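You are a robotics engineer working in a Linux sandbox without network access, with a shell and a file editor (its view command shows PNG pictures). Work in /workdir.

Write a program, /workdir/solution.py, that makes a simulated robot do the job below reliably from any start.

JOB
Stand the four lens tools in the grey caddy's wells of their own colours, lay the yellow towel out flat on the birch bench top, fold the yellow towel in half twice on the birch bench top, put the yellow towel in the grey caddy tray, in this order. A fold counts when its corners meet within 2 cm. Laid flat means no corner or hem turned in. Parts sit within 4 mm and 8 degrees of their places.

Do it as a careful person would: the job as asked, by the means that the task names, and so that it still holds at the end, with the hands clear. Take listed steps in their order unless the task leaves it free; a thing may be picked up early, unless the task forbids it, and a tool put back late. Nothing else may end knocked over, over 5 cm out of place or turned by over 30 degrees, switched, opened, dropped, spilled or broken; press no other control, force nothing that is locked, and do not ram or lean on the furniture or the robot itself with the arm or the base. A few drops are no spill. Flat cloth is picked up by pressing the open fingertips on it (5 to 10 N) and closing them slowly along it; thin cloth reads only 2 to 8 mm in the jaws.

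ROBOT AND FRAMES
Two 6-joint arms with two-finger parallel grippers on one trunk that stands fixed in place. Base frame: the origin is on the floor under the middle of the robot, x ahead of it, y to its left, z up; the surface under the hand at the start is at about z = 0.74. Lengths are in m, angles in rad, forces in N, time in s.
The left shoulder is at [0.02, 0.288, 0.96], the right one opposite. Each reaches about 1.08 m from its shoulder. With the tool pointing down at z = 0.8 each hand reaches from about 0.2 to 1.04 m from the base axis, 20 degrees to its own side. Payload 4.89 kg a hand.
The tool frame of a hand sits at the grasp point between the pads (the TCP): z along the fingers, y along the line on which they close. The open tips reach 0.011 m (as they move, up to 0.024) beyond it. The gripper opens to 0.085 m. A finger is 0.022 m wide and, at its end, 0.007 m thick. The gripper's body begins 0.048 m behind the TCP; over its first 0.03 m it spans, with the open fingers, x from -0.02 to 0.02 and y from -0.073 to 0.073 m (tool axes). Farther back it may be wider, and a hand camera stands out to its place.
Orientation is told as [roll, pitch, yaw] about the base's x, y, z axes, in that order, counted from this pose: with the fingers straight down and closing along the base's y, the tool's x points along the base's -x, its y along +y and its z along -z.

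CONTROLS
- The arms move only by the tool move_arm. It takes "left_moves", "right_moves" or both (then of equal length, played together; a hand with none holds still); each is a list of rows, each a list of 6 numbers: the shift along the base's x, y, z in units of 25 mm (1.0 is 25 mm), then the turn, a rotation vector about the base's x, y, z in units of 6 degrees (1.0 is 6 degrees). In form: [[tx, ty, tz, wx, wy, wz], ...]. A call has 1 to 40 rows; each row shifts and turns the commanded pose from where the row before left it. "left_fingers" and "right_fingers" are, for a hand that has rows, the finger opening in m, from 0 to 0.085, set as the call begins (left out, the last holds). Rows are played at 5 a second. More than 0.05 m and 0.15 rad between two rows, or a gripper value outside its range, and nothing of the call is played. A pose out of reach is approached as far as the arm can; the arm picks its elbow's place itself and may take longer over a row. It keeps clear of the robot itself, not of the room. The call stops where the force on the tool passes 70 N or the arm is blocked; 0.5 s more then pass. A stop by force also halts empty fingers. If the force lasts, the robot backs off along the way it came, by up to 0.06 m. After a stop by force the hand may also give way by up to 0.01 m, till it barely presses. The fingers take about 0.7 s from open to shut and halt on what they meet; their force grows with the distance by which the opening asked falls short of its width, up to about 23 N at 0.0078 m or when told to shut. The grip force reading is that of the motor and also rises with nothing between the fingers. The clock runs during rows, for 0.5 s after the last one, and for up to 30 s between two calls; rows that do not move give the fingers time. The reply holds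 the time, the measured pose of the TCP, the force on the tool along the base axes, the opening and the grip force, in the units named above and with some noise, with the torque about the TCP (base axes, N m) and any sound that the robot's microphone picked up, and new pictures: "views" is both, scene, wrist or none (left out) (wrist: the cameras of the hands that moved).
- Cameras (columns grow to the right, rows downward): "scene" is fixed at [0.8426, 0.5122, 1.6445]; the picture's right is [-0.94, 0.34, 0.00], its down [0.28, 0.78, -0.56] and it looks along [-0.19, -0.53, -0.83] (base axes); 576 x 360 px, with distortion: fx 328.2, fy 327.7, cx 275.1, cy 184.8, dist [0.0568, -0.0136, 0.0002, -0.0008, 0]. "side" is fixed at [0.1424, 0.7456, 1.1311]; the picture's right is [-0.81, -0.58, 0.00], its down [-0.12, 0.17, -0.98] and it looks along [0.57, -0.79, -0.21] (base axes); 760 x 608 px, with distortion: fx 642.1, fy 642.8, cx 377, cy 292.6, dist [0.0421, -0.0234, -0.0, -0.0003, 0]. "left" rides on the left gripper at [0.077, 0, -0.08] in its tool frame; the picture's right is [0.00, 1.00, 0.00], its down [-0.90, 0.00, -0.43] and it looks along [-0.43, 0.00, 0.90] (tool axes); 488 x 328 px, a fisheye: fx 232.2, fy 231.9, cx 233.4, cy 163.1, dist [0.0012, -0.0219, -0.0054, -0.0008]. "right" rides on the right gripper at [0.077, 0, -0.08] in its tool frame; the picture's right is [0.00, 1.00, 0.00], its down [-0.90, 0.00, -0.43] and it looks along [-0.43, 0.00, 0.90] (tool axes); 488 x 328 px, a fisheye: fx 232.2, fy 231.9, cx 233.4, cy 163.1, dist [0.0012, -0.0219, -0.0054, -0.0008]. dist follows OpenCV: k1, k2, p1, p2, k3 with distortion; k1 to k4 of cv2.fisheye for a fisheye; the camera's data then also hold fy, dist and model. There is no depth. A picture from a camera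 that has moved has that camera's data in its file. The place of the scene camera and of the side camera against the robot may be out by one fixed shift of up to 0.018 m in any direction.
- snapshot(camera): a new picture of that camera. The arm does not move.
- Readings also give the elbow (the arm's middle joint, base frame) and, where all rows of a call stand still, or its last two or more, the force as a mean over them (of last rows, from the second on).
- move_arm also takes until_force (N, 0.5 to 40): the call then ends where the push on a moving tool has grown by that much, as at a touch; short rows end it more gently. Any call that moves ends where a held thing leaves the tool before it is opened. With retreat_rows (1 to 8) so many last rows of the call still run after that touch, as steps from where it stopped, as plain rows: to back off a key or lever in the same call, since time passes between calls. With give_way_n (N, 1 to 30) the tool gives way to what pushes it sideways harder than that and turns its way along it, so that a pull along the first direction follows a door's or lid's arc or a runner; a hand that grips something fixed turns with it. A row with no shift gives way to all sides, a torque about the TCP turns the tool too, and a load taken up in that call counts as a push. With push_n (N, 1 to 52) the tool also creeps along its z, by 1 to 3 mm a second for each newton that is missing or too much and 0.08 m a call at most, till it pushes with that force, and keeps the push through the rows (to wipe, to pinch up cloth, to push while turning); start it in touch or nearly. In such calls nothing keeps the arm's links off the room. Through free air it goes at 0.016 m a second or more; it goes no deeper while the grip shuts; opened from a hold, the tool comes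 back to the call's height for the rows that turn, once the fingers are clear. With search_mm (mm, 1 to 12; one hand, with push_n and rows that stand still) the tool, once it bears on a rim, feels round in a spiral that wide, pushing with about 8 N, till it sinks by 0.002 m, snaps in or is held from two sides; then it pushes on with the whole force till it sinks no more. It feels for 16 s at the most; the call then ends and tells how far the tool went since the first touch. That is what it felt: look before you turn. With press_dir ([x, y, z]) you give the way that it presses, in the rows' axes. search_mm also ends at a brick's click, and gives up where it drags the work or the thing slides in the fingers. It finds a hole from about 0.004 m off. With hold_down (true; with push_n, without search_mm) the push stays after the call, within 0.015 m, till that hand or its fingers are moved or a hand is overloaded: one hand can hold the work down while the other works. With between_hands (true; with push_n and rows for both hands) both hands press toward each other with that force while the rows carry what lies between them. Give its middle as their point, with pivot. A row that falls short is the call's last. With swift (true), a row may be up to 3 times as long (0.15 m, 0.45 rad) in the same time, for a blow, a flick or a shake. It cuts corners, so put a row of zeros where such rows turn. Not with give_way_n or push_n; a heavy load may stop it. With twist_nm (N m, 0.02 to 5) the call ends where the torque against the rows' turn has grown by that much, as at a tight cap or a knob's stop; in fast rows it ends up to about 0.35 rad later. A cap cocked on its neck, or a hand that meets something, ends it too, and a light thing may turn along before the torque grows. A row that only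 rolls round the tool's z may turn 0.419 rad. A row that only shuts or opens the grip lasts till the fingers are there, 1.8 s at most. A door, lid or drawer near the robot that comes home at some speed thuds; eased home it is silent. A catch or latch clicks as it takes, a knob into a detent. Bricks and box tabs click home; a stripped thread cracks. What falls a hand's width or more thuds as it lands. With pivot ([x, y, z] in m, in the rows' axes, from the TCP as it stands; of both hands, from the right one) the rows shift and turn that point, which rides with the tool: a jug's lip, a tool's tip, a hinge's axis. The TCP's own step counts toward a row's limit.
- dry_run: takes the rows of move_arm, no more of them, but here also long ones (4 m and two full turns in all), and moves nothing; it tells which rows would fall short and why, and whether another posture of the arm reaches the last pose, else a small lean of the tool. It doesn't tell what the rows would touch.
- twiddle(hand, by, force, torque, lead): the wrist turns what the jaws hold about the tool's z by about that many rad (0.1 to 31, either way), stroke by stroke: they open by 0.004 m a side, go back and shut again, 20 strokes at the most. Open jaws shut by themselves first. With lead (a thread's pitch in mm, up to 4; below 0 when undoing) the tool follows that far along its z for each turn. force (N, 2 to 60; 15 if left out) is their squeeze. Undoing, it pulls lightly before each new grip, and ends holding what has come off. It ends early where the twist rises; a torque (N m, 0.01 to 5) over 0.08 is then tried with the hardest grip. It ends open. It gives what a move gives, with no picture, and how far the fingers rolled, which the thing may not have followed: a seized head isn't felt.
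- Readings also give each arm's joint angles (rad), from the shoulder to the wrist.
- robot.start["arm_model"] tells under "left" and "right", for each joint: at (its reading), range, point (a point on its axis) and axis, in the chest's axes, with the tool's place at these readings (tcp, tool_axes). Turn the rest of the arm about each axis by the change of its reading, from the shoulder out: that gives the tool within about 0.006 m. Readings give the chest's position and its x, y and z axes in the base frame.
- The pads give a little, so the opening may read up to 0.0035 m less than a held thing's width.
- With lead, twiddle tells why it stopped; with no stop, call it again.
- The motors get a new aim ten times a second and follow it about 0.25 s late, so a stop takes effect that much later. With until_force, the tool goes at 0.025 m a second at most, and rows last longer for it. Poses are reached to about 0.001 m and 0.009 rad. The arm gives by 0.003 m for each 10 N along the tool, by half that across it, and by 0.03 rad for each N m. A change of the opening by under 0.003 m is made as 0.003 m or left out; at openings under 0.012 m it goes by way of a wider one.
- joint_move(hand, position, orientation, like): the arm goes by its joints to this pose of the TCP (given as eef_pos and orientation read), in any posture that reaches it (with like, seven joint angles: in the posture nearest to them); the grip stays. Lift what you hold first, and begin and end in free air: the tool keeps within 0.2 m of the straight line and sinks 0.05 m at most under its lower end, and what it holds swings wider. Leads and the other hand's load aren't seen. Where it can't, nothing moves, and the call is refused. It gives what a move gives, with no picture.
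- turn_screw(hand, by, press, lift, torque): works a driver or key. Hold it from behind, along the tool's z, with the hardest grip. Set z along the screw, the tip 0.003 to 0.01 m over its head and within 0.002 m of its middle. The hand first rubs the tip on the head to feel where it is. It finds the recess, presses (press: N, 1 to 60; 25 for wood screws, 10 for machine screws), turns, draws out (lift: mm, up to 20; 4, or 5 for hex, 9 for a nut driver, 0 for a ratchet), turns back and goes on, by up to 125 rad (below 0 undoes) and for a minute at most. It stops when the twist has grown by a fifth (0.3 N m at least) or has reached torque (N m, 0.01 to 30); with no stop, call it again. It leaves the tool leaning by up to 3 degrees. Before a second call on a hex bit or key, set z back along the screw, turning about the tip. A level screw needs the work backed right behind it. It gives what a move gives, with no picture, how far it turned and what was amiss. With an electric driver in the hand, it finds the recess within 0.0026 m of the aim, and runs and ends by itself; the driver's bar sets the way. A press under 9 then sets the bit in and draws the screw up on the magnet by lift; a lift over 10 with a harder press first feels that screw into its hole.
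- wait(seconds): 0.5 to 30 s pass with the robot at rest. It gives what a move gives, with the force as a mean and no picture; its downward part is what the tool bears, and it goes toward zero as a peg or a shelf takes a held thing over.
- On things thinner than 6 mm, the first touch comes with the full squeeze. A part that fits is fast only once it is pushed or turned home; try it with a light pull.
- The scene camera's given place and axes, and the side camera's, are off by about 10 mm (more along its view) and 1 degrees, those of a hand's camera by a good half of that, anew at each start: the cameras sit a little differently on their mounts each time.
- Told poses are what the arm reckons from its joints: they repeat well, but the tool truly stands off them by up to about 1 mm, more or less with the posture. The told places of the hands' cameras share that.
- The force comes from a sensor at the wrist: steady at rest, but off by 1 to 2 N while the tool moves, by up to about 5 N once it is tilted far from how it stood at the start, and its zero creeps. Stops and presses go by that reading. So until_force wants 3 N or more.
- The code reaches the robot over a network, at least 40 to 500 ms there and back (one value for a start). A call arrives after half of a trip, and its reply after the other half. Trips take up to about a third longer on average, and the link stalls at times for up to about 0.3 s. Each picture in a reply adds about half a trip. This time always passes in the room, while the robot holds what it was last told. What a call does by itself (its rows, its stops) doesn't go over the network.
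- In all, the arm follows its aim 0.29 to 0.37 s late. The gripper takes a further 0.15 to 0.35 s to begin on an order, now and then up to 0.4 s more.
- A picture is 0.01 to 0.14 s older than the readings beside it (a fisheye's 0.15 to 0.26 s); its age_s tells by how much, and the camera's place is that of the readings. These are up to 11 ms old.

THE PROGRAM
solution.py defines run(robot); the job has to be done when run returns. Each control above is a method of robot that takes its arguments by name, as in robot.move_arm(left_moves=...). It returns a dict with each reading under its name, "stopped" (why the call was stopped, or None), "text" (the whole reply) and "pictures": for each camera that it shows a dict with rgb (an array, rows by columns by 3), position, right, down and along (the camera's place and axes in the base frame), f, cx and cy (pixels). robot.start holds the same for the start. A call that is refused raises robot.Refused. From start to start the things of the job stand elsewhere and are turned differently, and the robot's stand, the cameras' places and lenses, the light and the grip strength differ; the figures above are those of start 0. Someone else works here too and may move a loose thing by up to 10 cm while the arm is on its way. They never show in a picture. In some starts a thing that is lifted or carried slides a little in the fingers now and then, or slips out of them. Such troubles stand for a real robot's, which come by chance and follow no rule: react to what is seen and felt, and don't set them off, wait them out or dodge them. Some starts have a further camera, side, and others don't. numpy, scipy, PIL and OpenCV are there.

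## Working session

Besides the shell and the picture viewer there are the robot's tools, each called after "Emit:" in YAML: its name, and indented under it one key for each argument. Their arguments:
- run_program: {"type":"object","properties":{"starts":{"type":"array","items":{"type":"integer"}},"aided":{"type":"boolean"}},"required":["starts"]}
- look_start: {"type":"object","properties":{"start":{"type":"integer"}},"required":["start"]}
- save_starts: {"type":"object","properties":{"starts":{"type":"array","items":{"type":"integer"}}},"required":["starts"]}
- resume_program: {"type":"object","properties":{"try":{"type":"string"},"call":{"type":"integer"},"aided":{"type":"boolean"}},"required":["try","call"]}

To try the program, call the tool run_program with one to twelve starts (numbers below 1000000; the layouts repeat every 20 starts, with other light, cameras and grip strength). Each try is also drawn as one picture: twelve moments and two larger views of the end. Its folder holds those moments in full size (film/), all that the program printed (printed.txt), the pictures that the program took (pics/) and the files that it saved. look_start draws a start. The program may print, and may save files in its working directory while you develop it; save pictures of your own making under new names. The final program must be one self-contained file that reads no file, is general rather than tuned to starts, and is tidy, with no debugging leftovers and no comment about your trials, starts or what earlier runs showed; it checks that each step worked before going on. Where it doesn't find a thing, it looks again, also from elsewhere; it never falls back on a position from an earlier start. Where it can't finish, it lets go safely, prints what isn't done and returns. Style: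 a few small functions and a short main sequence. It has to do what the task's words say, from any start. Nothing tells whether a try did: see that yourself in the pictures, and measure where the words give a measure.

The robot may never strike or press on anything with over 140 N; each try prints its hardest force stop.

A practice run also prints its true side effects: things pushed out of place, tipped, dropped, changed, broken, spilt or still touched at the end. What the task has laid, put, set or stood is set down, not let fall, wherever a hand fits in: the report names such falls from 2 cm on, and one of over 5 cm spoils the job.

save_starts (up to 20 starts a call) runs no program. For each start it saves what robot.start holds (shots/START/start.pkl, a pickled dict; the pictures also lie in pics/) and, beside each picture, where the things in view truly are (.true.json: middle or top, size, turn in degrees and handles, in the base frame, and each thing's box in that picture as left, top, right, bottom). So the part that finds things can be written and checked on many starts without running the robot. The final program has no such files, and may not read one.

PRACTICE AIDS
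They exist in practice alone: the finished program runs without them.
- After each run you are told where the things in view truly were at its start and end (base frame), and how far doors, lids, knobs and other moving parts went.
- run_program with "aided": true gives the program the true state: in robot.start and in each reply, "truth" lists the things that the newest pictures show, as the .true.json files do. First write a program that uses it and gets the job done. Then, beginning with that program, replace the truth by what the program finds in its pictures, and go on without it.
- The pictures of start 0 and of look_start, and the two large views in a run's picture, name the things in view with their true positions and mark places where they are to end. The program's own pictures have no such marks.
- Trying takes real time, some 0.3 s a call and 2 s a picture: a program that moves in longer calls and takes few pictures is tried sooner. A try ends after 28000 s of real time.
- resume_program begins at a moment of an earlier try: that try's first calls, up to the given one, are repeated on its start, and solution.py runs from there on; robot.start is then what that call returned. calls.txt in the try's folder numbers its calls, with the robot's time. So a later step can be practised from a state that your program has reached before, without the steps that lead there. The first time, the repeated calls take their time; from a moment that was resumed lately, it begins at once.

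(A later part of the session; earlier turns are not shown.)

```bash
cd /workdir/runs; sed -n '/^pick blue/,/^inspect/p' 019_start33/dbg.txt | grep -v towel | cut -c1-220 | head -120
```

```text
pick blue -0.0 [0.558, -0.3046] 0.5004425644874573 False
#37 t=87.1 r=196 1 R [0.5574, -0.3039, 0.8796] [0, 0, 0] F[-0.3, -0.3, 0.9] w0.0479/0 {}
#38 t=91.0 r=201 16 R [0.558, -0.3042, 0.7995] [0, 0, 0] F[0.0, 0.0, 1.3] w0.0479/0 {'until_force': 6}
#39 t=93.0 r=207 1 R [0.558, -0.3042, 0.7997] [0, 0, 0] F[-0.2, -0.3, 1.4] w0.0313/24 {'views': 'wrist', 'right_fingers': 0.0}
carry blue 0 0.062
#40 t=94.5 r=210 3 R [0.5576, -0.3039, 0.8622] [0, 0, 0] F[-0.1, 0.3, -0.6] w0.0313/23 {}
#41 t=97.2 r=217 10 R [0.6895, -0.1161, 0.8624] [0, 0, 0] F[-0.5, -0.9, -0.2] w0.0313/23 {'views': 'wrist'}
   well [0.0, 0.0] 0.9585785865783691
#42 t=98.5 r=221 2 R [0.6548, -0.117, 0.8622] [0, 0, 0] F[0.4, -0.8, -0.1] w0.0313/23 {}
#43 t=101.4 r=228 15 R [0.6548, -0.1169, 0.8251] [0, 0, 0] F[-0.1, 0.3, -0.5] w0.0313/22 {'views': 'wrist', 'until_force': 4} stopped in row 11 (right hand): the force on the tool changed by as much as was asked; the com
   touch 0.0251 0.0241
#44 t=102.4 r=230 1 R [0.6546, -0.1167, 0.8288] [0, 0, 0] F[-0.1, -0.1, -0.6] w0.0313/23 {}
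#45 t=103.4 r=233 1 R [0.6527, -0.1163, 0.8286] [0, 0, 0] F[0.1, -0.5, 0.1] w0.0313/22 {}
#46 t=104.7 r=238 8 R [0.653, -0.1168, 0.825] [0, 0, 0] F[0.2, -0.3, -0.2] w0.0313/23 {'views': 'wrist', 'until_force': 4} stopped in row 3 (right hand): the force on the tool changed by as much as was asked; the command
   touch 0.025 0.025
#47 t=105.7 r=240 1 R [0.6526, -0.1168, 0.829] [0, 0, 0] F[-0.3, -0.5, -0.7] w0.0313/22 {}
#48 t=106.7 r=242 1 R [0.6559, -0.1163, 0.8291] [0, 0, 0] F[-1.1, -0.3, -0.2] w0.0313/23 {}
#49 t=108.0 r=246 8 R [0.6558, -0.116, 0.8252] [0, 0, 0] F[-0.8, 0.0, -0.3] w0.0313/22 {'views': 'wrist', 'until_force': 4} stopped in row 3 (right hand): the force on the tool changed by as much as was asked; the comman
   touch 0.0252 0.0242
#50 t=109.0 r=250 1 R [0.6559, -0.116, 0.829] [0, 0, 0] F[0.1, -0.1, -0.4] w0.0313/22 {}
#51 t=110.0 r=252 1 R [0.6545, -0.1191, 0.8288] [0, 0, 0] F[-0.1, -0.3, 0.0] w0.0313/23 {}
#52 t=111.3 r=257 8 R [0.6543, -0.1189, 0.8257] [0, 0, 0] F[0.1, -0.1, 1.3] w0.0313/23 {'views': 'wrist', 'until_force': 4} stopped in row 3 (right hand): the force on the tool changed by as much as was asked; the comman
   touch 0.0257 0.0247
#53 t=112.3 r=259 1 R [0.6545, -0.119, 0.8294] [0, 0, 0] F[-0.5, -0.2, -0.3] w0.0313/23 {}
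#54 t=113.2 r=260 1 R [0.6545, -0.1136, 0.8296] [0, 0, 0] F[-0.5, -0.8, -0.5] w0.0313/23 {}
#55 t=114.5 r=265 8 R [0.654, -0.1147, 0.8248] [0, 0, 0] F[-0.3, -0.4, -0.4] w0.0313/22 {'views': 'wrist', 'until_force': 4} stopped in row 3 (right hand): the force on the tool changed by as much as was asked; the comma
   touch 0.0248 0.0238
#56 t=115.6 r=268 1 R [0.6545, -0.1139, 0.8289] [0, 0, 0] F[-0.2, -0.2, -0.5] w0.0313/23 {}
#57 t=116.5 r=270 1 R [0.6496, -0.1166, 0.8283] [0, 0, 0] F[0.5, -0.1, 0.0] w0.0313/23 {}
#58 t=117.8 r=275 7 R [0.6497, -0.1164, 0.8258] [0, 0, 0] F[0.0, -0.1, 0.9] w0.0313/23 {'views': 'wrist', 'until_force': 4} stopped in row 3 (right hand): the force on the tool changed by as much as was asked; the comman
   touch 0.0258 0.0238
#59 t=118.8 r=277 1 R [0.6495, -0.1167, 0.8296] [0, 0, 0] F[-0.1, -0.2, -0.1] w0.0313/23 {}
#60 t=119.8 r=279 1 R [0.653, -0.1179, 0.8294] [0, 0, 0] F[-0.5, -0.3, 0.2] w0.0313/22 {}
#61 t=121.1 r=283 8 R [0.6523, -0.1184, 0.8258] [0, 0, 0] F[0.1, 0.1, 1.1] w0.0313/22 {'views': 'wrist', 'until_force': 4} stopped in row 3 (right hand): the force on the tool changed by as much as was asked; the command
   touch 0.0258 0.0248
#62 t=122.1 r=287 1 R [0.6524, -0.1185, 0.8296] [0, 0, 0] F[0.0, 0.2, -0.4] w0.0313/23 {}
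#63 t=123.1 r=288 1 R [0.6529, -0.1148, 0.8294] [0, 0, 0] F[-0.1, -0.6, -0.1] w0.0313/23 {}
#64 t=124.4 r=293 8 R [0.6519, -0.1143, 0.8256] [0, 0, 0] F[0.0, -0.8, 1.0] w0.0313/23 {'views': 'wrist', 'until_force': 4} stopped in row 3 (right hand): the force on the tool changed by as much as was asked; the comman
   touch 0.0256 0.0246
#65 t=125.4 r=295 1 R [0.652, -0.1143, 0.8295] [0, 0, 0] F[-0.8, -0.4, -0.7] w0.0313/23 {}
#66 t=126.4 r=297 1 R [0.6566, -0.1182, 0.8293] [0, 0, 0] F[-0.3, 0.0, 0.4] w0.0313/23 {}
#67 t=127.7 r=302 8 R [0.657, -0.1183, 0.8258] [0, 0, 0] F[-0.4, -0.4, 0.8] w0.0313/23 {'views': 'wrist', 'until_force': 4} stopped in row 3 (right hand): the force on the tool changed by as much as was asked; the comman
   touch 0.0258 0.0248
#68 t=128.7 r=305 1 R [0.6568, -0.1182, 0.8295] [0, 0, 0] F[-0.3, -0.8, -0.3] w0.0313/22 {}
#69 t=129.7 r=307 1 R [0.6564, -0.1149, 0.8297] [0, 0, 0] F[0.1, -0.5, 0.3] w0.0313/22 {}
#70 t=131.0 r=312 8 R [0.6559, -0.1146, 0.8256] [0, 0, 0] F[-0.9, -0.8, 0.4] w0.0313/22 {'views': 'wrist', 'until_force': 4} stopped in row 3 (right hand): the force on the tool changed by as much as was asked; the comma
   touch 0.0256 0.0246
#71 t=132.0 r=315 1 R [0.6564, -0.1146, 0.8295] [0, 0, 0] F[-0.2, -0.2, -0.6] w0.0313/23 {}
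#72 t=133.0 r=316 1 R [0.6586, -0.1161, 0.8291] [0, 0, 0] F[-0.5, -0.2, 0.1] w0.0313/22 {}
#73 t=134.3 r=321 8 R [0.6589, -0.1161, 0.8259] [0, 0, 0] F[0.1, -0.4, 1.8] w0.0313/23 {'views': 'wrist', 'until_force': 4} stopped in row 3 (right hand): the force on the tool changed by as much as was asked; the comman
   touch 0.0259 0.0249
#74 t=135.3 r=324 1 R [0.6588, -0.1161, 0.8297] [0, 0, 0] F[-0.3, -0.4, -0.3] w0.0313/22 {}
#75 t=136.2 r=327 1 R [0.6499, -0.1187, 0.8297] [1, 0, 0] F[0.4, -0.2, 0.3] w0.0313/23 {}
#76 t=137.5 r=332 8 R [0.6503, -0.1186, 0.8257] [1, 0, 0] F[0.3, -0.3, 2.0] w0.0313/22 {'views': 'wrist', 'until_force': 4} stopped in row 3 (right hand): the force on the tool changed by as much as was asked; the comman
   touch 0.0257 0.0247
#77 t=138.6 r=334 1 R [0.6503, -0.1187, 0.8298] [1, 0, 0] F[-0.3, -0.4, 0.3] w0.0313/23 {}
#78 t=139.5 r=336 1 R [0.6498, -0.114, 0.8294] [0, 0, 0] F[-0.3, -0.8, -0.1] w0.0313/23 {}
#79 t=140.8 r=341 8 R [0.6499, -0.1141, 0.8258] [0, 0, 0] F[0.3, -0.2, 1.6] w0.0313/22 {'views': 'wrist', 'until_force': 4} stopped in row 3 (right hand): the force on the tool changed by as much as was asked; the comman
   touch 0.0258 0.0248
#80 t=141.8 r=344 1 R [0.6497, -0.1141, 0.8296] [0, 0, 0] F[0.1, -0.5, 0.2] w0.0313/23 {}
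#81 t=142.8 r=346 1 R [0.6589, -0.1183, 0.8297] [0, 0, 0] F[-0.4, -0.2, 0.3] w0.0313/23 {}
#82 t=144.1 r=352 8 R [0.6589, -0.1185, 0.8259] [0, 0, 0] F[0.2, -0.3, 0.9] w0.0313/23 {'views': 'wrist', 'until_force': 4} stopped in row 3 (right hand): the force on the tool changed by as much as was asked; the comman
   touch 0.0259 0.0259
#83 t=145.1 r=354 1 R [0.6587, -0.1187, 0.8296] [0, 0, 0] F[-0.3, -0.2, -0.2] w0.0313/23 {}
#84 t=146.1 r=356 1 R [0.6582, -0.1141, 0.8296] [0, 0, 0] F[-0.4, -0.4, 0.2] w0.0313/22 {}
#85 t=147.4 r=361 8 R [0.6584, -0.114, 0.8259] [0, 0, 0] F[-0.4, -0.2, 1.9] w0.0313/22 {'views': 'wrist', 'until_force': 4} stopped in row 3 (right hand): the force on the tool changed by as much as was asked; the comman
   touch 0.0259 0.0249
#86 t=148.5 r=363 1 R [0.6584, -0.114, 0.8297] [0, 0, 0] F[-0.9, -0.9, -0.5] w0.0313/23 {}
carry blue 0.0573 0.062
#87 t=149.7 r=365 2 R [0.6581, -0.1144, 0.8621] [0, 0, 0] F[-0.7, -0.4, -0.8] w0.0313/23 {}
#88 t=152.4 r=371 10 R [0.5576, -0.3037, 0.8619] [0, 0, 0] F[0.0, 0.0, 0.6] w0.0313/23 {'views': 'wrist'}
#89 t=153.5 r=374 1 R [0.5583, -0.3047, 0.8618] [0, 0, 0] F[-0.3, 0.0, -0.2] w0.0313/23 {}
#90 t=157.4 r=382 15 R [0.5589, -0.3042, 0.7996] [0, 0, 0] F[0.2, -0.4, 1.6] w0.0313/23 {'views': 'wrist', 'until_force': 4} stopped in row 15 (right hand): the force on the tool changed by as much as was asked; the comm
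   touch -0.0004 -0.0004
#91 t=158.8 r=384 1 R [0.5589, -0.3042, 0.7996] [0, 0, 0] F[-0.1, 0.0, 1.1] w0.0462/0 {'right_fingers': 0.046}
#92 t=160.2 r=386 3 R [0.5581, -0.3043, 0.9004] [0, 0, 0] F[-0.1, -0.4, 0.2] w0.0462/0 {}
#93 t=162.3 r=390 7 R [0.7142, -0.2003, 0.9791] [0, 0, 0] F[-0.5, -0.7, 0.0] w0.0462/0 {'views': 'wrist'}
#94 t=164.4 r=396 6 R [0.6039, -0.1993, 0.9003] [0, 0, 0] F[0.6, -0.6, 1.7] w0.0462/0 {'views': 'wrist'}
inspect [-0.0003, 0.0012, 0.0012] [0.0006, -0.0004, 0.0089]
pick blue -0.0 [0.5585, -0.3049] 0.47928324341773987 False
#98 t=172.3 r=415 1 R [0.5584, -0.3052, 0.8801] [0, 0, 0] F[-0.4, -0.5, 0.9] w0.0462/0 {}
#99 t=176.4 r=422 17 R [0.5581, -0.3046, 0.8002] [0, 0, 0] F[-0.2, -0.7, 0.6] w0.0462/0 {'until_force': 6}
#100 t=178.4 r=427 1 R [0.5581, -0.3045, 0.8004] [0, 0, 0] F[-0.5, -0.6, 1.1] w0.0313/24 {'views': 'wrist', 'right_fingers': 0.0}
carry blue -60 0.158
#101 t=180.6 r=432 6 R [0.5582, -0.3053, 0.9579] [0, 0, 0] F[-0.4, -0.4, -0.6] w0.0313/22 {}
#102 t=183.4 r=439 10 R [0.6718, -0.1459, 0.9577] [0, 0, -60] F[-0.5, -0.5, 0.4] w0.0313/23 {'views': 'wrist'}
   well [0.0, 0.0] 0.9917472004890442
#103 t=184.6 r=442 2 R [0.6541, -0.1173, 0.9581] [0, 0, -60] F[-0.2, -0.7, -0.2] w0.0313/22 {}
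#104 t=191.6 r=458 36 R [0.6545, -0.1172, 0.8264] [0, 0, -60] F[-0.4, 0.1, 1.5] w0.0313/23 {'views': 'wrist', 'until_force': 4} stopped in row 32 (right hand): the force on the tool changed by as much as was asked; the c
   touch 0.0264 0.0264
#105 t=192.7 r=461 1 R [0.6542, -0.1175, 0.8301] [0, 0, -60] F[-0.2, -0.3, -0.1] w0.0313/22 {}
#106 t=193.6 r=463 1 R [0.6533, -0.1155, 0.8301] [0, 0, -60] F[-0.7, -0.9, 0.1] w0.0313/22 {}
#107 t=196.0 r=471 8 R [0.6538, -0.1139, 0.8044] [0, 0, -60] F[0.0, -0.2, 1.8] w0.0313/23 {'views': 'wrist', 'until_force': 4} stopped in row 8 (right hand): the force on the tool changed by as much as was asked; the com
   touch 0.0044 0.0034
#108 t=197.4 r=473 1 R [0.6538, -0.114, 0.8044] [0, 0, -60] F[-0.1, -0.5, 1.1] w0.0462/0 {'right_fingers': 0.046}
#109 t=198.8 r=475 3 R [0.6533, -0.1143, 0.9] [0, 0, -60] F[-0.2, -0.5, 0.0] w0.0462/0 {}
#110 t=201.5 r=481 10 R [0.7149, -0.2007, 0.98] [0, 0, 0] F[-0.3, -0.3, 0.2] w0.0462/0 {'views': 'wrist'}
#111 t=203.6 r=486 6 R [0.6025, -0.1989, 0.8999] [0, 0, 0] F[0.2, -0.2, 0.5] w0.0462/0 {'views': 'wrist'}
inspect [-0.002, 0.0017, 0.0026] [0.0, 0.0002, -0.0051]
```

```bash
cd /workdir/dev; cat > wstat.py <<'E'
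import pickle,glob,sys,numpy as np
N={'orange brush':(0.020,0.781,-0.088),'green swab tube':(0.027,0.78,-0.0362),'blue spray bottle':(0.032,0.787,0.084),'red blower':(0.040,0.796,0.024)}
res={k:[] for k in N}
for run in sorted(sum([glob.glob('../runs/%s_start*'%a) for a in sys.argv[1:]],[])):
    try: L=pickle.load(open(run+'/log.pkl','rb'))
    except Exception: continue
    cad=None
    for e in L:
        if e['tag']=='mounts': break
        if e['tag']!='pic' or 't' not in e['st'] or not e['st'].get('truth'): continue
        st=e['st']; p=np.array(st['right_eef_pos'])
        for t in st['truth']:
            if t['name']=='grey caddy': cad=t
        if 'force on the tool changed' not in (st['stopped'] or ''): continue
        for t in st['truth']:
            if t['name'] in N and cad and st['right_gripper_force']>10 and np.linalg.norm((t['centre']-p)[:2])<0.01:
                w=np.array(cad['centre'][:2])+[-0.113,N[t['name']][2]]
                d=np.array(t['centre'][:2])-w
                if np.linalg.norm(d)<0.02: res[t['name']].append((*d*1e3,1e3*(t['centre'][2]-N[t['name']][1]),t['tilt'],run[-2:],*(p[:2]-w)*1e3))
for k,v in res.items():
    print(k)
    print('  in ',' '.join('%s:%.0f,%.0f'%(x[4],x[0],x[1]) for x in v if x[2]<12))
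    print('  out',' '.join('%s:%.0f,%.0f'%(x[4],x[0],x[1]) for x in v if x[2]>=12))
E
python3 wstat.py 017 018 019; ls ../runs | cut -c1-3 | uniq -c
```

```text
orange brush
  in  32:0,-1 33:1,-1 34:0,1 35:0,1 36:0,1 37:0,-1 38:0,0 39:-1,0 40:0,1 41:1,-0 42:1,1 43:0,0
  out 32:1,1 32:-1,1 32:3,0 40:2,0 43:2,1
green swab tube
  in  32:0,0 33:-1,0 34:0,0 35:0,0 36:1,1 37:1,1 38:-1,1 39:-1,1 40:0,0 41:0,0 42:0,1 43:1,0
  out 33:1,-3 35:1,1 38:1,-1 38:-1,-1 38:2,1 38:3,-1 39:1,-1 41:1,0
blue spray bottle
  in  32:0,0 33:0,1 34:0,1 35:0,1 36:1,-0 37:0,0 38:0,-1 39:0,1 40:0,1 41:1,-0 42:0,0 43:0,-1
  out 32:-5,0 32:-7,1 32:-4,0 32:-5,-1 32:-5,2 32:-10,0 32:-7,-2 32:-7,3 32:-4,-2 32:-3,2 33:1,-1 33:0,-1 33:2,0 33:1,-3 33:1,1 33:-3,-1 33:-1,-3 33:-1,1 33:4,-2 33:3,1 33:5,-1 33:-3,-3 33:-3,1 33:6,-3 33:5,2 33:1,-3
red blower
  in  32:0,0 34:1,2 35:0,2 37:0,0 38:1,-1 39:0,0 41:1,0 42:0,-1 43:1,0
  out 
      1 002
      6 003
      3 004
      8 005
      1 006
      1 007
     12 008
      1 009
      1 010
      1 011
      1 012
      1 013
      1 014
      1 015
      1 016
      1 017
      1 018
     12 019
      1 020
```

```bash
cd /workdir/dev; for d in ../runs/008_* ../runs/019_*; do echo -n "${d: -11} "; grep -E "^ROUND" $d/dbg.txt | grep -oE "cover [0-9.]+" | cut -d' ' -f2 | tr '\n' ' '; echo; done; python3 - <<'E'
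import pickle,glob
for r in sorted(glob.glob('/workdir/runs/0*_start8')):
    try: L=pickle.load(open(r+'/log.pkl','rb'))
    except Exception as e: print(r,e); continue
    print(r,[e for e in L if e['tag']=='mounts'])
s=pickle.load(open('/workdir/shots/8/start.pkl','rb')) if glob.glob('/workdir/shots/8/start.pkl') else None
if s: print([j['range'] for j in s['arm_model']['left']['joints']] if 'joints' in s['arm_model']['left'] else s['arm_model']['left'])
E
tail -5 ../runs/020_start8/calls.txt | cut -c1-200; grep REPORT ../runs/020_start8/dbg.txt; cat mock.py; cat last.sh; cat rstat.py
```

```text
008_start20 0.25 0.64 0.88 0.98 0.99 0.98 1.01 0.98 
008_start21 0.26 0.67 0.98 0.99 0.72 0.71 0.77 0.98 
008_start22 
008_start23 0.23 0.23 0.23 0.23 0.23 0.23 0.23 0.23 
008_start24 0.27 0.72 0.88 0.99 0.90 1.00 0.76 0.80 
008_start25 0.26 0.83 0.84 0.99 0.94 0.88 0.30 0.47 
008_start26 0.27 0.60 0.80 0.78 0.92 0.99 1.00 1.00 
008_start27 0.28 0.89 0.98 0.91 0.89 1.00 0.95 0.91 
008_start28 0.24 0.80 1.01 0.91 0.97 0.88 0.85 0.90 
008_start29 0.28 0.28 0.28 0.28 0.28 0.28 0.28 0.28 
008_start30 0.28 0.70 0.69 0.84 0.98 0.91 0.91 1.01 
008_start31 0.23 0.82 0.81 0.99 0.90 0.90 0.90 0.99 
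019_start32 0.24 0.51 0.88 0.91 0.94 0.86 0.96 
019_start33 0.26 0.64 0.97 1.01 0.98 0.90 0.93 
019_start34 0.31 0.54 0.92 0.91 1.01 0.99 0.26 0.50 
019_start35 0.28 0.49 0.60 0.57 0.92 0.99 0.99 0.97 0.96 
019_start36 0.32 0.75 0.89 0.93 0.30 0.75 0.97 0.93 
019_start37 0.30 0.38 0.88 0.84 0.27 0.53 0.86 0.96 0.90 
019_start38 0.31 0.53 0.94 1.00 1.00 0.99 
019_start39 0.26 0.44 0.68 0.99 0.96 0.87 0.86 0.97 0.96 
019_start40 0.25 0.36 0.55 0.99 0.94 0.95 0.96 
019_start41 0.25 0.51 0.96 0.92 0.73 0.96 0.97 0.94 0.91 
019_start42 0.26 0.80 1.00 0.91 0.20 0.57 
019_start43 0.24 0.55 0.99 0.88 1.00 1.02 0.90 0.86 
/workdir/runs/004_start8 []
/workdir/runs/005_start8 [{'tag': 'mounts', 'mounts': {'left': array([ 0.00100924, -0.01536631,  0.00406623,  0.00146131, -0.00052537,
       -0.01998995]), 'right': array([-0.0097922 , -0.01077947,  0.00807591,  0.00554224,  0.00190692,
       -0.00270547])}, 'caddy': array([ 0.7031964 , -0.15105689,  0.00414321])}]
/workdir/runs/006_start8 []
/workdir/runs/007_start8 []
/workdir/runs/009_start8 []
/workdir/runs/010_start8 []
/workdir/runs/011_start8 []
/workdir/runs/012_start8 []
/workdir/runs/013_start8 []
/workdir/runs/014_start8 []
/workdir/runs/015_start8 []
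/workdir/runs/016_start8 []
/workdir/runs/017_start8 []
/workdir/runs/018_start8 []
/workdir/runs/020_start8 []
{'at': [-0.02601, 0.39218, 0.0, 1.39522, 1.78774, 1.57045, -0.02601], 'range': [[-2.96706, 2.96706], [-1.65806, 1.95477], [0.0, 0.0], [0.03491, 2.86234], [-1.15192, 4.76475], [-2.96706, 2.96706], [-3.05433, 3.05433]], 'point': [[0.06, 0.42, 0.0], [0.0636, 0.282, 0.0], [0.0636, 0.282, 0.0], [0.2226, 0.4172, 0.3927], [0.6053, 0.4272, 0.3085], [0.6086, 0.3002, 0.3085], [0.7086, 0.3028, 0.2086]], 'axis': [[0.0, 0.0, -1.0], [-0.026, 0.9997, 0.0], [0.0, 0.0, 0.0], [-0.026, 0.9997, 0.0], [0.026, -0.9997, 0.0], [0.9997, 0.026, 0.0004], [-0.0004, 0.0004, 1.0]], 'slides': [False, False, False, False, False, False, False], 'tcp': [0.7086, 0.3027, 0.0665], 'tool_axes': [[-1.0, 0.0001, -0.0004], [0.0001, 1.0, -0.0004], [0.0004, -0.0004, -1.0]]}
111 280.8 s move_arm
112 284.4 s move_arm
113 286.9 s move_arm
114 289.8 s move_arm
115 291.1 s move_arm
REPORT before 0.82 [300.0, 263.0, 297.0, 269.0] g 5 d39 z18 | g 4 d39 z16 | g 1 d10 z 4 | g 4 d15 z 1
REPORT left 0.92 [304.0, 294.0, 297.0, 302.0] g 1 d13 z 1 | g 7 d15 z 2 | g 1 d10 z 4 | g 3 d15 z 1
"""Kinematic stand-in with painted pictures: only for catching exceptions and unreachable poses."""
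import sys,pickle,os,time; import numpy as np, cv2
from scipy.spatial.transform import Rotation as Rot
os.makedirs('/tmp/mock',exist_ok=True); src=open('/workdir/solution.py').read(); os.chdir('/tmp/mock')
S={}; exec(compile(src,'/workdir/solution.py','exec'),S)
bx,by=(float(a) for a in sys.argv[1:3]); front=bx-0.3325; wells=np.array([front+0.134,by-0.5,0])
st0=pickle.load(open('/workdir/shots/0/start.pkl','rb')); P0=st0['pictures']['left']
COL=dict(red=(170,35,40),orange=(210,100,20),green=(40,120,50),blue=(30,80,170))
class Refused(Exception): pass
class Mock:
    Refused=Refused
    def __init__(s):
        s.p={h:np.array(st0[h+'_eef_pos']) for h in ('left','right')}; s.R={h:S['DOWN'].copy() for h in s.p}; s.w={h:0.085 for h in s.p}
        s.tools={c:np.array([front+0.05,wells[1]-0.1+0.1*i,0.74]) for i,c in enumerate(COL)}; s.held=None; s.t=0; s.n=0; s.cloth={h:False for h in s.p}
        c=np.array([front+0.19,wells[1]+0.34]); a=0.156
        sq=[(a,a),(a,-a),(-a,-a),(-a,a)]
        s.shapes=[c+np.array(q) for q in ([(0.1,0),(0.03,0.03),(0,0.1),(-0.1,0.02),(-0.02,-0.1)],[(-0.14,0.21),(-0.14,-0.21),(0.08,0.02)])+(sq,)*int(sys.argv[3])+([(0,a),(0,-a),(-a,-a),(-a,a)],[(0,0),(0,-a),(-a,-a),(-a,0)],[(0.17,-0.26),(0.17,-0.42),(0.01,-0.42),(0.01,-0.26)])]
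        s.start=s.state('both',[])
    def pic(s,h):
        R,p=s.R[h],s.p[h]; ax=np.array([[0,1,0],[-0.9026,0,-0.4305],[-0.4305,0,0.9026]])@R.T
        d=dict(P0,position=p+R@[0.077,0,-0.08],right=ax[0],down=ax[1],along=ax[2]); v=S['View'](d,np.zeros(6))
        im=np.full((328,488,3),90,np.uint8); px=np.mgrid[0:328,0:488][::-1].reshape(2,-1).T
        if not hasattr(s,'loc'): s.loc=v.rays(px)@ax.T
        r=s.loc@ax; xy=v.place[:2]+r[:,:2]*((0.74-v.place[2])/np.minimum(r[:,2:],-1e-3)); f=im.reshape(-1,3)
        f[(xy[:,0]>front)&(xy[:,0]<front+0.665)&(xy[:,1]>by-0.7)&(xy[:,1]<by+0.7)]=(190,157,107)
        f[(abs(xy[:,0]-wells[0]-0.114)<0.14)&(abs(xy[:,1]-wells[1])<0.118)]=(60,60,62)
        f[np.linalg.norm(xy-[front+0.22,wells[1]+0.66],axis=1)<0.1]=(30,110,110)
        m=cv2.fillPoly(np.zeros((2000,2000),np.uint8),[np.round((s.shapes[0]+[0,1])*1000).astype(np.int32)],1)
        ij=np.clip(np.round((xy+[0,1])*1000),0,1999).astype(int); f[m[ij[:,1],ij[:,0]]>0]=(190,160,45)
        a=np.linspace(0,6.283,24); ring=np.c_[np.cos(a),np.sin(a),0*a]; discs=[]
        for c,t in S['TOOLS'].items():
            discs+=[(np.r_[S['well_place'](wells,c),0.74+z],t.well_radius/1000,COL[c]) for z in np.linspace(0.003,0.0265,12)]
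            pr=np.array(t.profile)/1000
            discs+=[(s.tools[c]+[0,0,z],np.interp(z,*pr.T),COL[c] if z<=pr[t.coloured-1,0] else (220,220,220)) for z in np.linspace(0,pr[-1,0],40)]
        for c,r,col in sorted(discs,key=lambda d:d[0][2]):
            q=v.project(c+r*ring)
            if abs(q).max()<900: cv2.fillConvexPoly(im,np.round(q*16).astype(np.int32),col,cv2.LINE_AA,4)
        return dict(d,rgb=im)
    def state(s,views,hands,stopped=None):
        d=dict(t=s.t,stopped=stopped,text='',pictures={h:s.pic(h) for h in (s.p if views=='both' else hands if views=='wrist' else [])})
        for h in s.p:
            d.update({h+'_eef_pos':s.p[h].round(4).tolist(),h+'_orientation':Rot.from_matrix(s.R[h]@S['DOWN']).as_euler('xyz').round(3).tolist(),h+'_ft_force':[0,0,0],h+'_moment':[0,0,0],h+'_gripper_width':s.w[h],h+'_gripper_force':0 if s.w[h]>0.01 and not (s.held and h=="right") else 30})
        return d
    def snapshot(s,camera): return dict(stopped=None,text='',pictures={camera:s.pic(camera)})
    def move_arm(s,views='none',**k):
        hands=[h for h in s.p if h+'_moves' in k]; stopped=None; drop=False
        assert len({len(k[h+'_moves']) for h in hands})==1
        for h in hands:
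            rows=np.array(k[h+'_moves']); assert len(rows)<=40 and np.linalg.norm(rows[:,:3],axis=1).max()<=2 and np.linalg.norm(rows[:,3:],axis=1).max()*6<=8.59
            w=k.get(h+'_fingers')
            if w is not None:
                assert 0<=w<=0.085; s.w[h]=w
                near=[c for c,q in s.tools.items() if np.linalg.norm(q[:2]-s.p[h][:2])<0.01 and s.p[h][2]<q[2]+0.08]
                if w==0 and near: s.held=near[0]; s.w[h]=S['TOOLS'][near[0]].grip_width
                elif w==0: s.w[h]=0.002; s.cloth[h]=True
                else:
                    drop|=s.cloth[h]; s.cloth[h]=False
                    if h=='right': s.held=None
            for i,r in enumerate(rows):
                d=r[:3]*0.025
                if 'until_force' in k and ((s.held and s.tools[s.held][2]+d[2]<0.743) or (s.cloth[h] and i>4 and len(hands)>1)): stopped='force'; break
                s.p[h]=s.p[h]+d; s.R[h]=Rot.from_rotvec(r[3:]*6,degrees=True).as_matrix()@s.R[h]
                if h=='right' and s.held: s.tools[s.held]=s.tools[s.held]+d
                if np.linalg.norm(S['wrist_joints'](h,s.p[h],s.R[h])[-1]-S['shoulder'](h))>0.815: print('REACH',s.n+1,i,h,s.p[h].round(3),s.R[h][:,2].round(2))
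            if 'push_n' in k: s.p[h][2]=0.7655
        if drop and len(s.shapes)>1: s.shapes.pop(0)
        if not S['arms_apart']({h:(s.p[h],s.R[h]) for h in s.p}): print('NEAR',s.n+1)
        s.t+=0.6+0.2*len(rows); s.n+=1
        return s.state(views,hands,stopped)
S['run'](Mock()); print('done')
#!/bin/bash
# last.sh: panels and reports of the newest run
cd /workdir/dev; r=$(ls -d ../runs/* | sort | tail -1); echo $r; grep -E "REPORT|PINCH|Error|stopped|FOLD|TRAY" $r/dbg.txt | cut -c1-${W:-200}
python3 - $r "$@" <<'PY'
import sys; r=sys.argv[1]; sys.argv=['x']+sys.argv[2:]
exec(open('rounds.py').read().split("if __name__")[0].replace("m=[e for e in L if e['tag']=='mounts'][0]","m=([e for e in L if e['tag']=='mounts']+[dict(mounts={'left':np.zeros(6)})])[0]"))
o,l=panels(r,0.2,float(sys.argv[1]) if len(sys.argv)>1 else 0.0014); mont(o,'/tmp/a.png',min(len(o),5),1,l)
PY
import sys,re,glob,ast
for f in sorted(glob.glob('../runs/%s_start*/dbg.txt'%sys.argv[1])):
    s=f.split('start')[1].split('/')[0]
    if len(sys.argv)>2 and s not in sys.argv[2].split(','): continue
    out='';t=''
    for l in open(f):
        if l.startswith('#'):
            m=re.match(r'#(\d+) t=([\d.]+)',l); t='#%s %ds'%(m[1],float(m[2]))
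            if 'left the tool' in l: out+=' LOST(#%s)'%m[1]
            if 'would meet' in l or 'out of reach' in l or 'fell short' in l: out+=' SHORT(#%s)'%m[1]
        if l.startswith('ROUND'):
            m=re.match(r'ROUND cover (\S+) (\S+) (\[.*?\]) (\[.*?\]) (\[.*?\]) (\{.*\})',l); P=ast.literal_eval(m[6]); r=lambda k:[round(1000*x) for x in ast.literal_eval(m[k])]
            out+='\n%s %s c%s %s'%(s,t,m[1],'FLAT' if m[2]=='True' else '')+(' s%s g%s'%(r(3),r(4)) if float(m[1])>0.85 else '')+' | '+' '.join('%s=%s'%(k,'/'.join('%g'%(1000*x if abs(x)<1 else x) for x in P[k])) for k in KEYS) if (KEYS:=sys.argv[3].split(',') if len(sys.argv)>3 else ['gap','wipe','press']) else ''
        if l.startswith('PINCH'): out+=' P'+''.join('%s%.0f'%(h[0],1e4*float(w)) for h,w in re.findall(r'(left|right) o\S+ w([\d.]+)',l))
        if l.startswith('   way'): out+=' way%s r%s'%(l.split()[1],l.split()[3])
    print(out,end='')
```

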